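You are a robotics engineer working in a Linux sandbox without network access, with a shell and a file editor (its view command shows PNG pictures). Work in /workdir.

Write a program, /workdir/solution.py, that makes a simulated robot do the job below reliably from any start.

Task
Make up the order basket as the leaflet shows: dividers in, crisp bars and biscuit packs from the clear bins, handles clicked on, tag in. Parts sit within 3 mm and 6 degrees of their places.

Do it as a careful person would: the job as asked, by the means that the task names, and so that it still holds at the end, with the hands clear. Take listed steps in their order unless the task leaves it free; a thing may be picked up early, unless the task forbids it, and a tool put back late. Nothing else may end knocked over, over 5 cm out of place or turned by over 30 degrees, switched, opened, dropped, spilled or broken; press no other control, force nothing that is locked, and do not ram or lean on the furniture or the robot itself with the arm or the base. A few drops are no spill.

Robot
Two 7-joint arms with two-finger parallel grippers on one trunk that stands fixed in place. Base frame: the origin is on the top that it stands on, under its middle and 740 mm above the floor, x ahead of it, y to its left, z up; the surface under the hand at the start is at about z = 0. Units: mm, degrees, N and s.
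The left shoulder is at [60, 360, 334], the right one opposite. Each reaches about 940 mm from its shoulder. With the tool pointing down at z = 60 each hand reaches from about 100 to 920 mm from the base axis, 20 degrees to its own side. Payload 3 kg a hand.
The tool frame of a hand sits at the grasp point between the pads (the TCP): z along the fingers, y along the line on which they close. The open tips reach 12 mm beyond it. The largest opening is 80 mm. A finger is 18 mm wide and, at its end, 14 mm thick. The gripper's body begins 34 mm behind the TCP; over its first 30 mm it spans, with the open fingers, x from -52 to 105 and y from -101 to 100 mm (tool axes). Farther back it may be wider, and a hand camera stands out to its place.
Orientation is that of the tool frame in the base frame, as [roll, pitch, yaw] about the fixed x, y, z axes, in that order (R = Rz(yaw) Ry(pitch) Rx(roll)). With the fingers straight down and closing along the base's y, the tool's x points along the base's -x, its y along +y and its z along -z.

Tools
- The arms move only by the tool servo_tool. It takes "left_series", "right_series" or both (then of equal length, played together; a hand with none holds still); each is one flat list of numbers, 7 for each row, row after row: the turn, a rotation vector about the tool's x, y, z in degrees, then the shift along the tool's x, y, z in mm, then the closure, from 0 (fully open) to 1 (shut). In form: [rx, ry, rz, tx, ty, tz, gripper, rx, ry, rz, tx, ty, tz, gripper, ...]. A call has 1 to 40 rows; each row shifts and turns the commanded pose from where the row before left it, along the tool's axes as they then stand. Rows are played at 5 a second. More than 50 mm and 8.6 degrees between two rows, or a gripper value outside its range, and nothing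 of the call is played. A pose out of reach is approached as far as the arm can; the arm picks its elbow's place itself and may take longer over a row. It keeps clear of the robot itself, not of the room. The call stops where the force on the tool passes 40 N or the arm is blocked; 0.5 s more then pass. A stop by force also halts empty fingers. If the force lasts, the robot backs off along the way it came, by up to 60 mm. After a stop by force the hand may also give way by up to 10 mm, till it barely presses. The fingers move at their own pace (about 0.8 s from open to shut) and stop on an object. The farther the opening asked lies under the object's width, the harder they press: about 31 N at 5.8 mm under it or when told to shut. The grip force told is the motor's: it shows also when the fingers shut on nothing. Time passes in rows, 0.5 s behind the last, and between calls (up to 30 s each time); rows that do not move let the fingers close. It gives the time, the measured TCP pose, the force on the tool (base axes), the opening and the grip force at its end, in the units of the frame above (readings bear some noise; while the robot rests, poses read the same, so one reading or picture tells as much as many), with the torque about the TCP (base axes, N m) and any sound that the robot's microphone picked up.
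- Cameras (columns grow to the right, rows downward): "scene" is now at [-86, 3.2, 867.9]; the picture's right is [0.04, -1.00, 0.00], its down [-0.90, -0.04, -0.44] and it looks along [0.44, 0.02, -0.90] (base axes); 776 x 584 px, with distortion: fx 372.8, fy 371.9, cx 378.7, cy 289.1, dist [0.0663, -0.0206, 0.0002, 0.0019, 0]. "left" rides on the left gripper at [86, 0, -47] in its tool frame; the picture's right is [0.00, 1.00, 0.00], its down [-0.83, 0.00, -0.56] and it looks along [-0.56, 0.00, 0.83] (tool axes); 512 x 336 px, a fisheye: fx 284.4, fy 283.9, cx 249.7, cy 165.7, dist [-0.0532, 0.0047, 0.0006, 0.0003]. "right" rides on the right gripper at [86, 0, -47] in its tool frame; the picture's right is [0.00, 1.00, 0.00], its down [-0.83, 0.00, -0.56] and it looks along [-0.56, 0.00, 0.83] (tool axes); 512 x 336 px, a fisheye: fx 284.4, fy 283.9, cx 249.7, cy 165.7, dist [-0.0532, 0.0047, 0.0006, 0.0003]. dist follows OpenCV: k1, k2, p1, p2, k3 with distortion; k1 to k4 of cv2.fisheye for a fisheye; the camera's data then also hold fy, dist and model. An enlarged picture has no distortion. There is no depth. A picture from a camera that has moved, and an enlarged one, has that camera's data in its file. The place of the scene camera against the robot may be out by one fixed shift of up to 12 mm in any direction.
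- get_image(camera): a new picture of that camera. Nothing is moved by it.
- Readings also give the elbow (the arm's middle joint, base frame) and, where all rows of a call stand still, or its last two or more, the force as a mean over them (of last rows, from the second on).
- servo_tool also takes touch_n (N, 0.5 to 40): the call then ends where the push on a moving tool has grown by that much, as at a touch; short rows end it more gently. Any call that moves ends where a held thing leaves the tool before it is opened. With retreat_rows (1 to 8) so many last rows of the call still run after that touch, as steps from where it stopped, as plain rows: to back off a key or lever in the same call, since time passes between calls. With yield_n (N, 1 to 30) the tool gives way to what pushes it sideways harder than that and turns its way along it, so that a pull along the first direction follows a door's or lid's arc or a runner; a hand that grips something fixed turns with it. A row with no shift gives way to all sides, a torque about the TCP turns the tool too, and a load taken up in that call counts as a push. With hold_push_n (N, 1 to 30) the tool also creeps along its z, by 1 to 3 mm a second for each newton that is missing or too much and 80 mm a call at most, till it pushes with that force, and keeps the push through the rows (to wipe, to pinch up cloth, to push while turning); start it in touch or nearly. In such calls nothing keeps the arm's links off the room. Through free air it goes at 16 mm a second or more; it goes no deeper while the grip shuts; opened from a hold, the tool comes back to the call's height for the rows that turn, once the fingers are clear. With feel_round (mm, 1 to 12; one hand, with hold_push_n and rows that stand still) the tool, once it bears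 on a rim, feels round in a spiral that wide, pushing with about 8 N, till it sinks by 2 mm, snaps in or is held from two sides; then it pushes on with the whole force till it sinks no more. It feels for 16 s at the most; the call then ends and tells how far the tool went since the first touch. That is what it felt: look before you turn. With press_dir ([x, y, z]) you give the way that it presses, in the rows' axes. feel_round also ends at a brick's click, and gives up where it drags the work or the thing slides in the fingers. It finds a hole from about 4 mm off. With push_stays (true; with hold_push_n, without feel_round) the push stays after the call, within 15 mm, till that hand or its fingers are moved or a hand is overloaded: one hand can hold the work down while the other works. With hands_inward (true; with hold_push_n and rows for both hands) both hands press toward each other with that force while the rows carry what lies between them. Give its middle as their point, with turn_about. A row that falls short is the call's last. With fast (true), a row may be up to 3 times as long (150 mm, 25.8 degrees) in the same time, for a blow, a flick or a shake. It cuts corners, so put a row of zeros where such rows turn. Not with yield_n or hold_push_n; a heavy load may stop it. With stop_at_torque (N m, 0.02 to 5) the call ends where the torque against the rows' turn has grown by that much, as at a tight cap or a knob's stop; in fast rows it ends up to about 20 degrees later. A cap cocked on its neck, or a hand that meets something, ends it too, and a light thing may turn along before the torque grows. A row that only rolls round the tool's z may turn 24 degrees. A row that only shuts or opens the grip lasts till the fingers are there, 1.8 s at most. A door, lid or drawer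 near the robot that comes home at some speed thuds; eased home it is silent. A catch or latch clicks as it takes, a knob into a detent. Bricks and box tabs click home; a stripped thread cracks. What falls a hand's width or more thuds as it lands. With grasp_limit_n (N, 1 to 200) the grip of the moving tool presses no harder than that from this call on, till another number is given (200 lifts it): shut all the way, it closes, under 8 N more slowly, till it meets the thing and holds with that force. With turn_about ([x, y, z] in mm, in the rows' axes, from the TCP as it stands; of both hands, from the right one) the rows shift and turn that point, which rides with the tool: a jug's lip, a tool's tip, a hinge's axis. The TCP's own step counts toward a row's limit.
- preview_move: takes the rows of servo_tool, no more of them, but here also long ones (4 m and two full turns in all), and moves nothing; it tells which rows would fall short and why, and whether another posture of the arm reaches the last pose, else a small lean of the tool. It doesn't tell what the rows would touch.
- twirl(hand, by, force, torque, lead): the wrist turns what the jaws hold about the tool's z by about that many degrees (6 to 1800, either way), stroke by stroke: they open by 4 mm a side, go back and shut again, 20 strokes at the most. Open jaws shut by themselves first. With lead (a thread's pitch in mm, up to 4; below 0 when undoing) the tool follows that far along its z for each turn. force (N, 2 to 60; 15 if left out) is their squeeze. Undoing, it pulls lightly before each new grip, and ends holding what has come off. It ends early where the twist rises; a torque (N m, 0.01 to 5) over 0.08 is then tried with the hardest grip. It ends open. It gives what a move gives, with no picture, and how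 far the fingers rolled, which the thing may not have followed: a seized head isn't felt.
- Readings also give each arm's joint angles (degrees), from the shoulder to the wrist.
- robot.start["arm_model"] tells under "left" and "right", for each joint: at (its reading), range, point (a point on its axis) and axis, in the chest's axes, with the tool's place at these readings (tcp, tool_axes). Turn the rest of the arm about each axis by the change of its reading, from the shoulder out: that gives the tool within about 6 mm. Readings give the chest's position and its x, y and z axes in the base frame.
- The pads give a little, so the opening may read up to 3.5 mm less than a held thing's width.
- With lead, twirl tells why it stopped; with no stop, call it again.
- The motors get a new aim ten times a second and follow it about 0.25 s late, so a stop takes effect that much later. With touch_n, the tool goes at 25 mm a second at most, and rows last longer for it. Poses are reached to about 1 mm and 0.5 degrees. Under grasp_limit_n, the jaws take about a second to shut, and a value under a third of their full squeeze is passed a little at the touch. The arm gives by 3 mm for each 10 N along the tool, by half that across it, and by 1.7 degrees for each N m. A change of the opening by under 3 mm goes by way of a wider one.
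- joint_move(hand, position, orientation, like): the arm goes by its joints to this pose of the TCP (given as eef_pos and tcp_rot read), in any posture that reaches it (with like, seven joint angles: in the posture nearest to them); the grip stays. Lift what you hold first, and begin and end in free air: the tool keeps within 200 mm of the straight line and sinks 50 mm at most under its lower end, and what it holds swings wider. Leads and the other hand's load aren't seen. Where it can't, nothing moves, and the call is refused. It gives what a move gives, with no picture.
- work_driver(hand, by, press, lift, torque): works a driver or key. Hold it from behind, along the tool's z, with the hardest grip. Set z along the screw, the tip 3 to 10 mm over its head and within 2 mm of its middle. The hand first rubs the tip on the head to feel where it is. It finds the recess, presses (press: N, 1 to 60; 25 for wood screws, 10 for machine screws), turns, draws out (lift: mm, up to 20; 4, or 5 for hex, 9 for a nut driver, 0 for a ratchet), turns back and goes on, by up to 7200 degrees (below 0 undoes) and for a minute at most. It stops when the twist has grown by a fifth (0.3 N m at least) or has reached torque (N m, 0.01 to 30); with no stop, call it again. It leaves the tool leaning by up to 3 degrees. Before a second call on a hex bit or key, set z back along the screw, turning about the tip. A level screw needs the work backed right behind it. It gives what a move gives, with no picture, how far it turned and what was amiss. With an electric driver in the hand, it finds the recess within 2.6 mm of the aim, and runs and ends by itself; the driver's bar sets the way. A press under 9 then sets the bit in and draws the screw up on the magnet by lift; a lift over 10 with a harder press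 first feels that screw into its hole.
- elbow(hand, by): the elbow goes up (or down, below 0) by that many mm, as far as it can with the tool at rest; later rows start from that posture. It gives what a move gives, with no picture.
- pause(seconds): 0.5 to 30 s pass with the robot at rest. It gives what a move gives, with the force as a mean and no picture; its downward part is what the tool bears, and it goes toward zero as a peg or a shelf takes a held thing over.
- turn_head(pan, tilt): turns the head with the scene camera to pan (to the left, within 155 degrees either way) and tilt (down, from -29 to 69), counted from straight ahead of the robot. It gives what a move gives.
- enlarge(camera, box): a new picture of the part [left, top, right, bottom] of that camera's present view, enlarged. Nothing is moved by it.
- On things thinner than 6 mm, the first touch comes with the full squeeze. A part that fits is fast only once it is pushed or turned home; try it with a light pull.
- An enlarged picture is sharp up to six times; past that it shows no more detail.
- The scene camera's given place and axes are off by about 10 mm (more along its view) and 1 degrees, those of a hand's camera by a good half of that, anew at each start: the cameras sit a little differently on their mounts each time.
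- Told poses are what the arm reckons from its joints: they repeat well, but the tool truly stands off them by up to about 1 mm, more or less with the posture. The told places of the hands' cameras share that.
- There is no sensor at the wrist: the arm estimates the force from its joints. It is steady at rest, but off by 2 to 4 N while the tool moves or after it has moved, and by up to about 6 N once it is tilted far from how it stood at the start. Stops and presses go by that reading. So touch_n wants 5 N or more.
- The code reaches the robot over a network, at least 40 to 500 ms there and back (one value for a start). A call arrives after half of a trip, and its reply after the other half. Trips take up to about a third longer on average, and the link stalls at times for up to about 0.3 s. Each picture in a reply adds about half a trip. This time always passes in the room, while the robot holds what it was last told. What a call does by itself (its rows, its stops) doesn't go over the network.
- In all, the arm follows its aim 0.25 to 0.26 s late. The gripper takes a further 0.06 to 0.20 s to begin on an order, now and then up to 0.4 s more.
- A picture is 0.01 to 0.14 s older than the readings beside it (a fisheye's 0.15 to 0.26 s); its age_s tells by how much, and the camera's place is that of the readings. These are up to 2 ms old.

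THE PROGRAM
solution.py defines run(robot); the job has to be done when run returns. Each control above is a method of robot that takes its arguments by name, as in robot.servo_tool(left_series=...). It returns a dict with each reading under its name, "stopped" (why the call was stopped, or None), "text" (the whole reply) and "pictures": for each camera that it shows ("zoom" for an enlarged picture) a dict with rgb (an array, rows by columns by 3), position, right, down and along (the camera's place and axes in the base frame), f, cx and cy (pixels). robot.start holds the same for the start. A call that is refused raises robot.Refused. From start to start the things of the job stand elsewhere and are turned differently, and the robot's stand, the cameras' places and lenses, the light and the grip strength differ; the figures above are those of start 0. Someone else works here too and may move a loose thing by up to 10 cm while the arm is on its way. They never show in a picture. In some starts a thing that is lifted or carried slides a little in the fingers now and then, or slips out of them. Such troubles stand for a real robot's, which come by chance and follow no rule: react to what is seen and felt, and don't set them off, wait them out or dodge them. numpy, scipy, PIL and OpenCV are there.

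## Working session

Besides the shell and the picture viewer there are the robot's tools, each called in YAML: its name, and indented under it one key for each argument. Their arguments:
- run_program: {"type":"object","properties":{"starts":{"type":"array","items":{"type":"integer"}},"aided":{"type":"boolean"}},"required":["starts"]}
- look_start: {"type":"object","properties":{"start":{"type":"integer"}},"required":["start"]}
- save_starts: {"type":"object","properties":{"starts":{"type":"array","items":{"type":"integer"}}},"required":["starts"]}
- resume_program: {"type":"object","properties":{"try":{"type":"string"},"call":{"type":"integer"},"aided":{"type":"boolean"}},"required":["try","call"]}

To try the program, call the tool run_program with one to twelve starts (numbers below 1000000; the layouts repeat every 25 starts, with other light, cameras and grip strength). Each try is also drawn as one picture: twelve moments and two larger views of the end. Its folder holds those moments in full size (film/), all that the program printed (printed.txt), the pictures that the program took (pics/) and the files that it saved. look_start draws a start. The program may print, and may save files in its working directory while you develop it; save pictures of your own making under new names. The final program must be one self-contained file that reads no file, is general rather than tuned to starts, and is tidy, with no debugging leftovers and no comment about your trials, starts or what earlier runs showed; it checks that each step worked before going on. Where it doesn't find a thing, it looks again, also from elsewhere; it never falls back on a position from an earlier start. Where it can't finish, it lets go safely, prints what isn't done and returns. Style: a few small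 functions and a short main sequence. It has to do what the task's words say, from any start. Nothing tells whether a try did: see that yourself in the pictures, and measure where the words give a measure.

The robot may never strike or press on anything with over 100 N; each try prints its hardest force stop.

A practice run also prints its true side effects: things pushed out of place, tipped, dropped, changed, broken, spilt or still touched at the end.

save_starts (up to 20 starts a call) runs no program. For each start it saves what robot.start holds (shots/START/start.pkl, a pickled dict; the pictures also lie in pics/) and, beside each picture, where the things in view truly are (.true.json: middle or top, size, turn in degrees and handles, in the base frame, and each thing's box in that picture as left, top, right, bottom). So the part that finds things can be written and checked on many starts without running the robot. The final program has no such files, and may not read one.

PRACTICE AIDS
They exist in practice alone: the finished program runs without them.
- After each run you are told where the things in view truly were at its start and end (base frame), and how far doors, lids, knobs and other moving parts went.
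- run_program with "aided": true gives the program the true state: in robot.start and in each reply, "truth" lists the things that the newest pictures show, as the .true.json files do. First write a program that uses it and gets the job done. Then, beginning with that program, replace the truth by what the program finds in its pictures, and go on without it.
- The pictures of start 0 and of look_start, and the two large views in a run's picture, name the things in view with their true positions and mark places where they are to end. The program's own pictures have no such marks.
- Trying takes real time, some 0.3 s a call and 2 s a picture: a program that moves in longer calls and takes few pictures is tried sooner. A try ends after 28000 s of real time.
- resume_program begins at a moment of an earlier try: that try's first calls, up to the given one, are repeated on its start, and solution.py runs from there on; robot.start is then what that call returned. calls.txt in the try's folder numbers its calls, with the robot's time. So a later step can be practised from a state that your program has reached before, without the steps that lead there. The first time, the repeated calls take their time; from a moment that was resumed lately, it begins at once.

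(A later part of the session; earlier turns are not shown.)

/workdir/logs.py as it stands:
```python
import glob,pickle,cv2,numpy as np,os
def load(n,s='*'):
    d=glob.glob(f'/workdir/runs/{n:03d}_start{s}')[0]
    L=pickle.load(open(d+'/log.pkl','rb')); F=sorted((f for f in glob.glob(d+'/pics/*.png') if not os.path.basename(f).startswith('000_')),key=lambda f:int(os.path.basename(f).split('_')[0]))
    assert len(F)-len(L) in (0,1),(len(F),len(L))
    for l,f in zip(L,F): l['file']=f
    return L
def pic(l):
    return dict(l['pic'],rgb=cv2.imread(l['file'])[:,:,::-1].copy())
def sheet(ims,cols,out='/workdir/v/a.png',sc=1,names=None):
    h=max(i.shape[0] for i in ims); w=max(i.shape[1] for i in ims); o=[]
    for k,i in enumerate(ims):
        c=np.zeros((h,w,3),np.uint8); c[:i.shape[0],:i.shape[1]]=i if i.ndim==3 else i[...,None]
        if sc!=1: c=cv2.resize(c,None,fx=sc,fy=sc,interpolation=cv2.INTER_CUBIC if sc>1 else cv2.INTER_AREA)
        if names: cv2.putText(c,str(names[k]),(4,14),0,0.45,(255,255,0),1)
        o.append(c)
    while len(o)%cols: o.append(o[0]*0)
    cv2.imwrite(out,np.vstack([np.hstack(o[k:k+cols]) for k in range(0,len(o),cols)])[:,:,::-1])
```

```bash
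cd /workdir && cat src/0_head.py src/1_things.py src/2_see.py
```

```text
"""Makes up the pick-up order basket: dividers, crisp bars, biscuit packs, handles, tag.

Lengths are in mm and angles in degrees; poses are 4 x 4 matrices. A thing's own frame lies under
its middle, with x along its length and z up.
"""
from dataclasses import dataclass
from functools import lru_cache
from itertools import chain, cycle, groupby, product

import cv2
import numpy as np
from numpy.linalg import inv, norm
from scipy.ndimage import maximum_filter
from scipy.spatial import ConvexHull
from scipy.spatial.transform import Rotation


class Trouble(Exception):
    """A step did not work out."""


# ---------------------------------------------------------------------------------- geometry

def frame(x=0.0, y=0.0, z=0.0, yaw=0.0, pitch=0.0, roll=0.0):
    angles = np.radians([yaw, pitch, roll])
    (cy, cp, cr), (sy, sp, sr) = np.cos(angles).tolist(), np.sin(angles).tolist()
    return np.array([[cy * cp, cy * sp * sr - sy * cr, cy * sp * cr + sy * sr, x],
                     [sy * cp, sy * sp * sr + cy * cr, sy * sp * cr - cy * sr, y],
                     [-sp, cp * sr, cp * cr, z],
                     [0, 0, 0, 1]])


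def carry(pose, points):
    """The points of a frame, as seen from outside it. Both may be stacks."""
    return points @ np.swapaxes(pose[..., :3, :3], -1, -2) + pose[..., None, :3, 3]


def raised(pose, by):
    return frame(z=by) @ pose


def heading(pose):
    return np.degrees(np.arctan2(pose[1, 0], pose[0, 0]))


def gap(a, b):
    return norm(a[:3, 3] - b[:3, 3])


def turn_between(a, b):
    return Rotation.from_matrix(a[:3, :3].T @ b[:3, :3]).as_rotvec(degrees=True)


def nearer_way_round(pose, other):
    return pose @ frame(yaw=180 * (norm(turn_between(pose, other)) > 90))


def block(pose, half, rounding=0.0):
    """An obstacle: a box about the pose's origin, grown by the rounding."""
    return np.r_[inv(pose)[:3].ravel(), half, rounding]


def floor_at(z):
    return block(frame(z=z - 500), (3000, 3000, 500))


def clearance(centres, radii, blocks):
    """The least distance, up to 50, between balls (..., n, 3) and blocks; below 0 they overlap."""
    def distances(points, blocks):
        into = blocks[:, :12].reshape(-1, 3, 4)
        out = np.abs(into[..., :3] @ points.T + into[..., 3:]) - blocks[:, 12:15, None]
        return norm(np.maximum(out, 0), axis=1) + np.minimum(out.max(1), 0) - blocks[:, 15:]

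    blocks, middles = np.array(blocks), centres.mean(-2, keepdims=True)
    span = (norm(centres - middles, axis=-1) + radii).max()
    near = blocks[distances(middles.reshape(-1, 3), blocks).min(1) < span + 50]
    least = distances(centres.reshape(-1, 3), near).min(0, initial=500).reshape(centres.shape[:-1])
    return np.minimum((least - radii).min(-1), 50)


# ------------------------------------------------------------------------ the things of the job

@dataclass
class Kind:
    count: int
    solids: list                # boxes in its own frame: (middle, half size)
    rests_at: float = 0.0       # height of its foot on the table, in a bin or in its holder
    width: float = 0.0          # between the pads
    grips: tuple = ()           # grasp points: place along its length, height and cost
    stands: bool = False        # it stands in a holder and is put into a slot


def slab(length, width, bottom, top, x=0.0, y=0.0):
    return (x, y, (bottom + top) / 2), (length / 2, width / 2, (top - bottom) / 2)


def walls(length, width, height):
    """A bin's walls, without their thickness: it is light and gives way to the back of a finger."""
    return ([slab(length, 0.5, 0, height, y=side * (width - 3) / 2) for side in (-1, 1)]
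            + [slab(0.5, width, 0, height, x=side * (length - 3) / 2) for side in (-1, 1)])


FLOOR, RIM, SOCKET_TOP, BIN_WALL = 4.0, 66.0, 78.0, 36.0
SOCKETS = list(product((-56, 56), (-81, 81)))
PACKS = ("milk", "peach")
BYSTANDERS = ("posts", "board")     # tall things of the next job on the table
BINS = {"bar bin": (255, 160), "pack bin": (187.5, 187.5)}
PACK = Kind(2, [slab(52, 47, 0, 30), slab(73, 47, 14, 16)], 2, 47, ((0, 30, 0), (0, 34, 0.8), (0, 37, 2.2)))
BAR_FOOT = 41.0                 # half the length of a bar's flat underside
BAR_GRIPS = ([(x, z, cost) for x in (-45, 45) for z, cost in ((27, 0), (30, 1))]
             + [(x, z, cost) for x in (-20, 0, 20) for z, cost in ((28, 0), (32, 0.8), (35, 2.2))])
KINDS = {
    "basket": Kind(1, [slab(372, 16, 0, RIM, y=y) for y in (-80, 80)]
                   + [slab(15, 176, 0, RIM, x=x) for x in (-178.5, 178.5)]
                   + [slab(15.2, 15.2, RIM, SOCKET_TOP, x, y) for x, y in SOCKETS]
                   + [slab(73, 11.2, RIM, SOCKET_TOP, y=81)]),
    "leaflet": Kind(1, [slab(420, 60, 0, 297, y=30)]),
    "posts": Kind(1, [slab(122, 56, 0, 30)] + [slab(24, 24, 10, 195, x) for x in (-35, 35)]),
    "board": Kind(1, [slab(240, 44, 0, 20), slab(258, 6, 20, 82)]),
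    **{name: Kind(1, walls(*size, BIN_WALL)) for name, size in BINS.items()},
    "divider": Kind(2, [slab(142, 4, 0, 56), slab(40, 4, 56, 76)], 8, 4, ((0, 62, 0), (8, 62, 1), (-8, 62, 1)), True),
    "bar": Kind(4, [slab(100, 30, 0, 28), slab(125, 30, 13, 15)], 2, 30, BAR_GRIPS),
    "milk": PACK,
    "peach": PACK,
    "handle": Kind(2, [slab(172, 10, 80, 90)] + [slab(10, 10, 0, 80, x) for x in (-81, 81)],
                   8, 10, ((16, 87, 0), (0, 87, 2)), True),
    "tag": Kind(1, [slab(66, 4, 0, 52)], 8, 4, ((6, 47, 0), (0, 47, 0.5), (12, 47, 0.5)), True),
}

# The leaflet's steps: each part's place in the basket, whose y points to the tag's pocket.
ORDER = ([("divider", frame(x, 0, FLOOR, 90)) for x in (-79, 79)]
         + [("bar", frame(x, 0, FLOOR, 90)) for x in (-56.25, 56.25, -18.75, 18.75)]
         + [("milk", frame(-126, y, FLOOR)) for y in (34, -34)]
         + [("peach", frame(126, y, FLOOR)) for y in (34, -34)]
         + [("handle", frame(x, 0, RIM, 90)) for x in (-56, 56)]
         + [("tag", frame(0, 81, RIM))])

LEAFLET_LEAN = 27.0


@lru_cache(None)
def kind_balls(kind):
    """A thing as balls (x, y, z, radius) in its own frame."""
    found = []
    for middle, half in KINDS[kind].solids:
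        radius = min(half)
        axes = [np.linspace(radius - h, h - radius, int(h / 8) + 2) for h in half]
        found += [(*np.add(middle, point), radius) for point in set(product(*axes))]
    return np.array(found)


@dataclass(eq=False)
class Thing:
    kind: str
    pose: np.ndarray
    votes: float = 0.0          # how sure the pictures are of it
    tries: int = 0              # how often a hand went for it

    def blocks(self):
        pose = self.pose @ frame(roll=-LEAFLET_LEAN) if self.kind == "leaflet" else self.pose
        return [block(pose @ frame(*middle), half) for middle, half in KINDS[self.kind].solids] + self.holder()

    def holder(self):
        in_holder = KINDS[self.kind].stands and abs(self.pose[2, 3] - KINDS[self.kind].rests_at) < 2.5
        return [block(self.pose @ frame(z=2), (KINDS[self.kind].solids[0][1][0] + 12, 22, 10))] if in_holder else []

    def cover(self):
        """What hides a part of its outline."""
        return self.blocks()[1:] if self.kind in BYSTANDERS else self.holder()

    def overlaps(self, blocks):
        cores = carry(self.pose, kind_balls(self.kind)[:, :3])
        return self.kind not in BINS and clearance(cores[cores[:, 2] > 10], 8 if self.holder() else 0, blocks) < 0


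# ------------------------------------------------------------------------------------- seeing

# Colours are (red over green, blue over green, lightness), in logarithms against the gripper's white.
# A paint has a cue, which is about 1 higher on it than around it, and its least and greatest colour.
PAINTS = {name: np.array(rows, np.float32) for name, rows in {
    "white": [(-4, 7, 7), (-0.08, -0.08, -0.4), (0.08, 0.12, 9)],
    "dark": [(0, 0, -7), (-9, -9, -9), (9, 9, 9)],
    "black": [(0, 0, -4), (-0.1, -0.1, -9), (0.1, 0.1, -0.55)],
    "slate": [(-5, 5, -3), (-0.13, -0.02, -1.1), (0.04, 0.15, -0.1)],
    "yellow": [(-2, -4, 0), (-0.02, -1.2, -0.6), (0.16, -0.3, 9)],
    "red": [(3, 1, 0), (0.5, -0.25, -9), (9, 0.1, 9)],
    "orange": [(3, -3, 0), (0.15, -1.2, -9), (0.5, -0.25, 9)],
    "teal": [(-4, 2, -1), (-9, -0.25, -9), (0.02, 0.1, 0.05)],
    "pink": [(4, 5, 0), (0.15, 0.06, -9), (0.6, 0.4, 9)],
    "bluish": [(-9, 10, 1), (-0.14, 0.01, -0.6), (0.03, 0.18, 9)],
    "wood": [(4, -4, -1), (0.07, -0.38, -0.9), (0.26, -0.11, 0.2)],
    "clear": [(-9, 9, 0), (-0.07, -0.09, -0.6), (0.06, 0.09, 9)],
    "cream": [(0, -9, 3), (-0.08, -0.13, -0.5), (0.15, 0.1, 9)],
}.items()}
CAMERA = frame(86, 0, -47, pitch=-34.2) @ frame(yaw=90)      # in the tool's frame; z along the view
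CELL = 4


def level(length, width, z, x=0.0, y=0.0):
    """The corners of a level rectangle."""
    return np.array(list(product((x - length / 2, x + length / 2), (y - width / 2, y + width / 2), (z - 0.1, z))))


def plate(length, bottom, top):
    return np.vstack([level(length, 4, bottom), level(length, 4, top)])


def pillow(length, top_length, width, height, bevel):
    """A sealed wrapper: a body that runs out into flat ends."""
    return np.vstack([level(length, width, height / 2), level(top_length, width - 2 * bevel, height),
                      level(top_length, width, height - bevel), level(top_length, width, bevel)])


def bow():
    """The handle: a round tube on two square feet."""
    rings = [(side * (63 + (18 + 5 * np.cos(a)) * np.cos(t)), 5 * np.sin(a), 67 + (18 + 5 * np.cos(a)) * np.sin(t))
             for side, t, a in product((-1, 1), np.linspace(0, np.pi / 2, 7), np.linspace(-np.pi / 2, np.pi / 2, 5))]
    return np.vstack([rings, level(170, 8, 0.1), level(172, 4, 12), level(162, 10, 12)])


def figure(x, up, length, width, slant):
    """A drawing on the leaflet."""
    return carry(frame(roll=90 - LEAFLET_LEAN) @ frame(x, up, yaw=slant), level(length, width, 0))


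# What each kind looks like: convex bodies and their paints.
LABEL = [(level(27.5, 41, 30), "cream"), (level(11, 34, 30, x=4.3), "dark")]
LOOKS = {
    "basket": [(level(372, 176, RIM), "white"), (level(342, 144, RIM), "dark"),
               (level(73.2, 11.2, SOCKET_TOP, y=81), "white"), (level(66.6, 4.6, 76, y=81), "dark")]
    + [(level(8.6, 8.6, 75.5, *at), "dark") for at in SOCKETS],
    "leaflet": [(figure(0, 148.5, 420, 297, 0), "white"), (figure(152, 62, 91, 43, 0), "dark"),
                (figure(48, 68, 78, 39, -16), "dark"), (figure(50, 195, 57, 40, -13), "orange")]
    + [(figure(x, up, 78, 38, -15), "dark") for x, up in ((-151, 188), (-50, 188), (150, 188), (-152, 44))],
    "posts": [(np.vstack([level(122, 56, 0.1), level(122, 56, 8)]), "wood")],
    "board": [(np.vstack([level(240, 44, 0.1), level(240, 44, 20)]), "wood")],
    **{name: [(np.vstack([level(length - cut, width - 8 + cut, z) for cut in (0, 8) for z in (0.1, BIN_WALL)]), "clear")]
       for name, (length, width) in BINS.items()},
    "handle": [(bow(), "red")],
    "bar": [(pillow(125, 84, 29.2, 28, 4.5), "orange"), (level(60, 20.7, 26.8), "teal")],
    "peach": [(pillow(70, 29, 46, 30, 2), "pink")] + LABEL,
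    "milk": [(pillow(70, 29, 46, 30, 2), "bluish")] + LABEL,
    "tag": [(plate(66, 0, 52), "yellow")],
    "divider": [(plate(142, 0, 56), "slate"), (plate(40, 56, 76), "slate")],
    "pads": [(np.array(list(product((-9, 9), (side * 41, side * 49), (-4.5, 10.2)))), "black") for side in (-1, 1)],
}


@lru_cache(None)
def edges(kind):
    """Points along the bodies' edges, as (n, 7, 3): place, step to the next, both faces' normals, paint."""
    found = []
    for corners, paint in LOOKS[kind]:
        hull = ConvexHull(corners)
        for face, corner in product(range(len(hull.simplices)), range(3)):
            other = hull.neighbors[face, corner]
            normals = hull.equations[[face, other], :3]
            a, b = corners[np.delete(hull.simplices[face], corner)]
            if face < other and normals[0] @ normals[1] < 0.9999 and norm(b - a) > 0.5:
                count = int(np.clip(norm(b - a) / 4, 2, 40))
                found += [(a + (b - a) * (i + 0.5) / count, (b - a) / count, *normals, *PAINTS[paint])
                          for i in range(count)]
    x, y, z = np.array(found)[:, 0].T
    covered = {"pads": abs(y) < 44, "handle": (abs(x) < 76) & (z < 20), "divider": (abs(x) < 19.9) & (abs(z - 56) < 0.2),
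               "basket": (z < 70) & ((abs(abs(x) - 56) < 14) | (abs(x) < 56) & (y > 0))}
    return np.array(found)[~covered.get(kind, z < -1)]


def contour(kind, eye):
    """The edge points on the outline as seen from the eye: places, steps, outward directions, paints."""
    places, steps, first, second = edges(kind).swapaxes(0, 1)[:4]
    sight = places - eye
    outward = np.cross(sight, steps)
    outward *= (np.sign((outward * (first + second)).sum(1)) / (norm(outward, axis=1) + 1e-9))[:, None]
    on = (first * sight).sum(1) * (second * sight).sum(1) < 0
    return places[on], steps[on], outward[on], edges(kind)[on, 4:]


def likeness(colours, paints):
    """1 for colours within the paints' range, falling to 0 outside it."""
    beyond = np.maximum(paints[..., 1, :] - colours, colours - paints[..., 2, :]) * np.float32([12, 12, 5])
    return np.clip(1 - np.maximum(np.maximum(beyond[..., 0], beyond[..., 1]), beyond[..., 2]), 0, 1)


def hidden(eye, points, blocks):
    """Which points lie behind a block."""
    blocks = np.array(blocks)
    into, half = blocks[:, :12].reshape(-1, 3, 4), blocks[:, 12:15, None] + blocks[:, 15:, None]
    origin = (into @ [*eye, 1])[..., None]
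    sight = into[..., :3] @ (points - eye).T + 1e-9
    a, b = (-half - origin) / sight, (half - origin) / sight
    enters, leaves = np.minimum(a, b).max(1), np.maximum(a, b).min(1)
    return ((enters < leaves) & (enters > 0) & (enters < 1 - 6 / norm(points - eye, axis=1))).any(0)


class View:
    """A hand camera's picture, with the poses of the camera and the tool."""

    def __init__(self, picture, fix, tool, opening):
        self.lens, self.told = picture, tool @ CAMERA
        self.told[:3, :3] = Rotation.from_matrix(np.c_[picture["right"], picture["down"], picture["along"]]).as_matrix()
        self.tool = self.told @ inv(CAMERA)
        self.hand = [block(tool @ frame(z=-60), (21, 105, 26))] + [
            block(tool @ frame(0, side * (opening / 2 + out), z), half, 1.5)
            for side in (-1, 1) for out, z, half in ((8, 0, (10, 7, 12)), (20, -22, (11, 14, 16)))]
        self.correct(fix)
        rgb = cv2.GaussianBlur(picture["rgb"].astype(np.float32), (0, 0), 0.7)
        gripper = rgb[-len(rgb) // 5:].reshape(-1, 3)
        white = np.median(gripper[gripper.min(1) >= np.percentile(gripper.min(1), 70)], axis=0)
        self.image = np.log(rgb / (white + 1) + 0.2) @ np.float32([[1, 0, 1 / 3], [-1, -1, 1 / 3], [0, 1, 1 / 3]])

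    def correct(self, fix):
        """Sets the camera's pose: the told one, moved by the fix."""
        self.pose = self.told @ fix
        self.corner = np.array([-200, self.pose[1, 3] - 640])

    def pixels(self, pose, points):
        """Where the points of a frame at this pose in the camera's frame show in the picture."""
        x, y, z = carry(pose, points).T
        lens, out = self.lens, np.hypot(x, y) + 1e-9
        angle = np.minimum(np.arctan2(out, z), 1.5)
        scale = angle * np.polyval([*lens["dist"][::-1], 1], angle ** 2) / out
        return np.c_[lens["cx"] + lens["f"] * x * scale, lens["cy"] + lens["fy"] * y * scale]

    def colours(self, pixels):
        return cv2.remap(self.image, pixels.astype(np.float32), None, cv2.INTER_LINEAR, borderValue=(np.nan,) * 3)

    def plan(self, z):
        """The picture laid on the level plane at this height, in cells along x and y from the corner."""
        knots = self.corner + (np.indices((68, 80)).reshape(2, -1).T * 4 + 1.5) * CELL
        pixels = self.pixels(inv(self.pose) @ frame(z=z), np.pad(knots, ((0, 0), (0, 1))))
        return self.colours(cv2.resize(pixels.reshape(68, 80, 2), None, fx=4, fy=4))


@dataclass
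class Sighting:
    pose: np.ndarray
    shown: float        # the share of the outline that is in view
    support: float      # the share of that on which the picture has a fitting edge
    firmness: float     # the same for its sides or for its ends, whichever is less
    matches: tuple
    label: float = 1.0  # for a pack, how well its label fits


def match(view, kind, pose, reach, blocks):
    """Looks for the picture's edges within reach (mm) of the outline of a thing at this pose."""
    seen = inv(view.pose) @ pose
    places, steps, outward, paints = contour(kind, inv(seen)[:3, 3])
    at = view.pixels(seen, places)
    along, out = view.pixels(seen, places + steps) - at, view.pixels(seen, places + outward) - at
    weights = np.minimum(norm(along, axis=1) / 3, 1)
    along /= norm(along, axis=1, keepdims=True) + 1e-9
    normals = along[:, ::-1] * [1, -1]
    normals *= np.sign((normals * out).sum(1, keepdims=True))
    reaches = np.clip(reach * norm(out, axis=1, keepdims=True), 1.3, 30)
    span = int(reaches.max() + 1)
    lines = at[:, None] + np.arange(-span - 2, span + 3)[:, None] * normals[:, None]
    colours = sum(view.colours(lines + shift * along[:, None]) for shift in (-1, 0, 1)) / 3
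    contrast = ((colours[:, :-2] - colours[:, 2:]) * paints[:, :1]).sum(2)
    before, here, after = contrast[:, :-2], contrast[:, 1:-1], contrast[:, 2:]
    peaks = (here >= before) & (here > after) & (here > 0.12)
    offsets = np.arange(-span, span + 1) + (after - before) / np.where(peaks, 4 * here - 2 * (before + after), np.inf)
    strength = np.tanh(here * 2) * likeness(colours[:, :-4], paints[:, None])
    merit = np.where(peaks & (np.abs(offsets) < reaches), strength * np.exp(-0.5 * (offsets / reaches) ** 2), 0)
    shown = np.isfinite(here[:, span])
    if kind != "pads":
        shown &= ~hidden(view.pose[:3, 3], carry(pose, places), blocks + view.hand)
    found = np.flatnonzero(shown & (merit.max(1) > 0))
    best = found, merit.argmax(1)[found]
    matches = (places[found], normals[found], at[found] + offsets[best][:, None] * normals[found],
               weights[found] * strength[best])
    fitting, ends = np.minimum(strength[best] * 2, 1), np.abs(steps[:, 0]) < norm(steps, axis=1) / 2
    support, *parts = [(some[found] @ fitting) / (some[shown].sum() + 1)
                       for some in (weights, weights * ends, weights * ~ends)]
    return Sighting(pose, weights[shown].sum() / weights.sum(), support, min(parts), matches)


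def misses(view, seen, matches):
    places, normals, pixels, _ = matches
    return ((view.pixels(seen, places) - pixels) * normals).sum(1)


def adjust(misses_at, weights, change, doubt, scale):
    """The change that best removes the misses, but for those far over the scale; doubt is how large it may be."""
    stiffness = np.diag(1 / np.square(doubt))
    for _ in range(3):
        now = misses_at(change)
        slopes = np.array([misses_at(change + step) - now for step in np.eye(len(change)) / 100]) * 100
        pulls = slopes * weights / (1 + (now / scale) ** 2)
        change = change - np.linalg.solve(pulls @ slopes.T + stiffness, pulls @ now + stiffness @ change)
    return change


def align(view, kind, pose, doubt, blocks, reaches=(7, 4, 2.5, 1.5)):
    """Fits a thing's outline to the picture. doubt is for x, y, z, yaw, pitch and roll in its own frame."""
    change, seen = np.zeros(6), inv(view.pose) @ pose
    for reach in reaches:
        matches = match(view, kind, pose @ frame(*change), reach, blocks).matches
        change = adjust(lambda c: misses(view, seen @ frame(*c), matches), matches[3], change, doubt,
                        0.4 + reach / 4)
    return match(view, kind, pose @ frame(*change), 1.5, blocks)


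@lru_cache(None)
def pattern(kind):
    """Pairs of points just inside and just outside a thing's outline, with their paints."""
    lean = LEAFLET_LEAN if kind == "leaflet" else 0 if KINDS[kind].stands else 90
    places, steps, outward, paints = contour(kind, (frame(roll=-lean) @ [300, -1e6, 400, 1])[:3])
    marks = np.cumsum(norm(steps, axis=1) * ((places[:, 2] > 14) | (kind in BYSTANDERS)))
    pick = np.searchsorted(marks, np.linspace(1, marks[-1] - 1, int(np.clip(marks[-1] / 14, 20, 70))))
    margin = (8 if kind in ("basket", "leaflet") else 4.5) * outward[pick]
    return places[pick] - margin, places[pick] + margin, paints[pick]


def suspects(view, kind):
    """The poses on the table at which the picture is most like a thing of this kind."""
    (inner, outer, paints), z = pattern(kind), KINDS[kind].rests_at
    step = min(np.degrees(1.4 * norm(outer[0] - inner[0]) / 2 / norm(inner[:, :2], axis=1).max()), 12)
    yaws = np.arange(*{"leaflet": (-120, -60), "milk": (-180, 180), "pack bin": (-90, 0)}.get(kind, (-180, 0)), step)
    border, maps = 72, {}

    def shifted(point, paint):
        key = round((point[2] + z) / 6) * 6, paint.tobytes()
        if key not in maps:
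            plan = view.plan(key[0])
            layers = np.float32([plan @ paint[0], likeness(plan, paint)])
            maps[key] = np.pad(layers, ((0, 0), (border, border), (border, border)), constant_values=np.nan)
        row, column = np.round(point[:2] / CELL).astype(int) + border
        return maps[key][:, row:row - 2 * border, column:column - 2 * border]

    scores = np.zeros((len(yaws), *view.plan(0).shape[:2]), np.float32)
    for score, yaw in zip(scores, yaws):
        for a, b, paint in zip(carry(frame(yaw=yaw), inner), carry(frame(yaw=yaw), outer), paints):
            (cue, like), around = shifted(a, paint), shifted(b, paint)[0]
            score += cv2.patchNaNs(np.clip(cue - around, -1, 1) * like, 0)
    best = scores.max(0) / len(paints)
    tops = np.argwhere((best == maximum_filter(best, 7)) & (best > 0.2))
    tops = sorted(tops, key=lambda top: -best[tuple(top)])[:KINDS[kind].count + 3]
    return [frame(*view.corner + top * CELL, z, yaws[scores[:, top[0], top[1]].argmax()]) for top in tops]


RESTING = (10, 10, 1.5, 5, 0.3, 0.3)
STANDING = (10, 10, 1, 5, 0.15, 0.15)
ROUGHLY = (10, 10, 10, 5, 1, 1)
GRIPPED = (4, 0.6, 2, 1, 2, 0.6)


def label_fit(view, pose):
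    """A pack's label is less blue than its wrapper, and dark where the lettering is: how well this holds."""
    x, y = np.mgrid[-27:28:1.5, -17:18:2].reshape(2, -1)
    top = np.c_[x, y, np.interp(np.abs(x), (14.5, 35), (30, 15))]
    _, blue, light = view.colours(view.pixels(inv(view.pose) @ pose, top)[None])[0].T
    shown, label, lettering = np.isfinite(light), np.abs(x) < 13.75, np.abs(x - 4.3) < 5.5
    if shown.mean() < 0.8:
        return 0.0
    return -(np.corrcoef(blue[shown], label[shown])[0, 1]
             + np.corrcoef(light[shown & label], lettering[shown & label])[0, 1]) / 2


def sight(view, thing, blocks, doubt=RESTING, **options):
    """Aligns a thing with the picture; a pack's label may lie either way round."""
    sightings = []
    for flip in (0, 180) if thing.kind in PACKS else (0,):
        seen = align(view, thing.kind, thing.pose @ frame(yaw=flip), doubt, blocks + thing.cover(), **options)
        seen.label = label_fit(view, seen.pose) if thing.kind in PACKS else 1
        seen.pose = seen.pose @ frame(yaw=flip)
        sightings.append(seen)
    return max(sightings, key=lambda seen: seen.support + seen.label)


def sight_near(view, thing, blocks, doubt, moves):
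    """The best sighting of a thing that may have made one of these moves, or None."""
    sightings = [sight(view, Thing(thing.kind, thing.pose @ move), blocks, doubt) for move in [frame(), *moves]]
    best = max(sightings, key=lambda seen: (seen.support + seen.firmness) * seen.shown + 2 * seen.label)
    return best if best.support > 0.4 and best.firmness > 0.3 and best.label > 0.45 and best.shown > 0.7 else None


def upright(pose, z):
    return frame(*pose[:2, 3], z, heading(pose))


def weigh(views, thing, blocks):
    """The thing as the views have it, with their votes for or against it."""
    votes, best = 0.0, (0, thing.pose)
    for view in views:
        if match(view, thing.kind, thing.pose, 1, blocks + thing.cover()).shown > 0.3:
            seen = sight(view, thing, blocks)
            weight = seen.shown ** 2 * min(1, 450 / gap(view.pose, thing.pose)) ** 2
            support = seen.support if gap(seen.pose, thing.pose) < 15 else 0
            votes += weight * (max(support, 0.35) - 0.55)
            best = max(best, (weight * (support - 0.55), seen.pose), key=lambda entry: entry[0])
    return Thing(thing.kind, upright(best[1], KINDS[thing.kind].rests_at), votes)


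def find(views, kind, blocks, doubt=RESTING):
    """The things of a kind that the views show, the surest first; none of them lies in a block."""
    sightings = [sight(view, Thing(kind, pose @ frame(yaw=flip)), blocks, doubt, reaches=(10, 6, 3.5, 2))
                 for view in views for pose in suspects(view, kind) for flip in (0, 180)[:1 + (kind == "basket")]]
    poses = []
    for seen in sorted(sightings, key=lambda seen: -seen.support * seen.shown ** 0.5):
        known = any(gap(seen.pose, pose) < 10 and norm(turn_between(seen.pose, pose)) < 10 for pose in poses)
        if seen.support > 0.55 and seen.shown > 0.35 and not known:
            poses.append(seen.pose)
    found = []
    for thing in sorted((weigh(views, Thing(kind, pose), blocks) for pose in poses), key=lambda thing: -thing.votes):
        if thing.votes > 0.04 and not thing.overlaps(blocks + [b for other in found for b in other.blocks()]):
            found.append(thing)
    return found


def calibrate(views, basket):
    """How a camera truly sits against its told place, by the basket and the open pads; None if they do not tell."""
    def misses_at(change):
        fix, placed = frame(*change[:6]), basket @ frame(*change[6:8], 0, change[8])
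        return np.concatenate([misses(view, inv(view.told @ fix) @ (view.tool if kind == "pads" else placed), matches)
                               for view, kind, matches in marks])

    change, marks = np.zeros(9), []
    for kind, reaches in (("basket", (20, 14, 9, 6, 4, 2.5, 1.5)), ("pads", (7, 4, 2.5, 1.5))):
        for view in views:
            view.correct(frame(*change[:6]))
            seen = align(view, kind, view.tool if kind == "pads" else basket, ROUGHLY, [], reaches)
            marks += [(view, kind, seen.matches)] * bool(seen.support > 0.62 and seen.shown > 0.5)
        if len(marks) < 3:
            return None
        for scale in (30, 3, 0.7):
            change = adjust(misses_at, np.concatenate([matches[3] for *_, matches in marks]), change,
                            (8, 8, 8, 1, 1, 1, 30, 30, 10), scale)
    return frame(*change[:6]) if np.median(np.abs(misses_at(change))) < 0.6 else None
```

```bash
cd /workdir && sed -n 118,135p runs/043_start1109/trace.txt | cut -c1-260; cat show.py; sed -n 70,82p runs/043_start1113/calls.txt | cut -c1-200; ls runs/043_start1113/pics | head -40 | tr '\n' ' '; echo; ls runs/043_start1109/pics | sed -n 100,140p | tr '\n' ' '
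```

```text
[314 t=801]   seen (-0.0 -0.1 -2.0 y0.5 t0)
[320 t=812]   picked 47.0 47.0
[322 t=815]   lined: held 1.00/0.95/0.92 (-1.7 -0.8 0.1 y0.1 t0) slid [-0.1, 0.1, 1.0] pitch -1.9 basket 0.38/0.99/0.98 (-1.2 0.4 0.0 y0.3 t0) fall 48 tilt 0 cam 180/0
[328 t=824]   measured peach True 1.00/0.74/0.66 [0.3, 8.0, 0.3] yaw 10.8 vs truth (-0.1 0.2 0.3 y0.2 t0) basket 0.68/0.95/0.91 (-0.9 -0.3 0.0 y0.4 t0)
   [337 servo_tool t=846] {'stopped': 'stopped in row 14 (left hand): TOUCH'}
[340 t=855]   drawn l [134.0, 43.0] yaw 91 lean 0 dz 1.1
[341 t=855]   measured peach True 0.91/0.68/0.63 [-1.5, 0.7, 0.2] yaw 1.8 vs truth (-0.1 0.4 0.2 y0.1 t0) basket 0.90/0.83/0.69 (-0.3 -0.9 0.0 y0.3 t0)
[341 t=855] PICK peach [111.4, -549.9] right cost 10.1 [0.0, 30.0] 45 47 (180, 0, 0)
[349 t=888]   seen (2.5 -0.5 2.0 y-0.1 t0)
[355 t=900]   picked 47.0 47.0
   [357 joint_move t=906] {'stopped': 'stopped (right hand): the held thing left the tool', 'heard': 'thud', 'stopped (right hand)': 'the held thing left the tool'}
Step 10: the arm was stopped: stopped (right hand): the held thing left the tool; the commanded pose is now the measured one
Step 10: the peach is not where it was
[402 t=1009] stock ['right', 'left'] pos(260,402)0.42 boa(476,485)0.60 bas(341,-194)0.00 lea(559,-235)0.26 han(511,132)3.35 han(464,-578)3.90 tag(494,-194)2.50 barB(319,157)4.68 pacB(310,-510)2.84 div(349,-116)0.00 div(334,-273)0.00 bar(346,-139)0.00 bar(335,-
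Step 10: no peach was found within reach
[451 t=1122] stock ['right', 'left'] pos(260,402)0.42 boa(476,485)0.60 bas(342,-196)0.00 lea(560,-235)0.37 han(511,131)4.87 han(465,-576)5.74 tag(494,-199)3.17 barB(319,157)6.29 pacB(308,-510)3.53 div(349,-117)0.00 div(334,-275)0.00 bar(346,-141)0.00 bar(336,-
Step 10: no peach was found within reach
[497 t=1233] stock ['right', 'left'] pos(260,402)0.42 boa(476,485)0.60 bas(340,-194)0.00 lea(561,-234)0.42 han(511,129)5.69 han(465,-579)6.83 tag(494,-193)3.73 barB(318,157)7.44 pacB(311,-508)4.58 div(348,-116)0.00 div(333,-273)0.00 bar(345,-139)0.00 bar(334,-
import sys
from logs import *
ims=[];names=[]
for a in sys.argv[1:]:
    r,s,n=map(int,a.split(':')); L=load(r,s); l=min(L,key=lambda l:abs(l['n']-n)); ims.append(pic(l)['rgb']); names.append('%d:%d'%(s,l['n']))
sheet(ims,2,names=names,sc=1.4 if len(ims)<=4 else 1.2)
70 154.0 s get_image
71 157.1 s servo_tool
72 158.0 s servo_tool
73 160.2 s servo_tool
74 161.3 s servo_tool
75 162.5 s servo_tool
76 164.3 s servo_tool
77 165.3 s servo_tool
78 167.8 s servo_tool
79 169.8 s joint_move
80 173.4 s joint_move
81 174.9 s servo_tool
82 175.1 s get_image
000_left.json 000_left.png 000_right.json 000_right.png 000_scene.json 000_scene.png 007_left.json 007_left.png 010_left.json 010_left.png 014_left.json 014_left.png 023_right.json 023_right.png 026_right.json 026_right.png 031_right.json 031_right.png 035_right.json 035_right.png 039_right.json 039_right.png 043_right.json 043_right.png 047_right.json 047_right.png 050_right.json 050_right.png 057_right.json 057_right.png 069_right.json 069_right.png 071_right.json 071_right.png 081_right.json 081_right.png 087_right.json 087_right.png 101_right.json 101_right.png 
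303_right.png 307_right.json 307_right.png 315_right.json 315_right.png 324_right.json 324_right.png 331_right.json 331_right.png 339_right.json 339_right.png 341_right.json 341_right.png 343_right.json 343_right.png 353_right.json 353_right.png 355_right.json 355_right.png 358_right.json 358_right.png 367_right.json 367_right.png 373_right.json 373_right.png 387_left.json 387_left.png 395_right.json 395_right.png 409_right.json 409_right.png 412_right.json 412_right.png 415_right.json 415_right.png 417_right.json 417_right.png 420_right.json 420_right.png 423_right.json 423_right.png 
```

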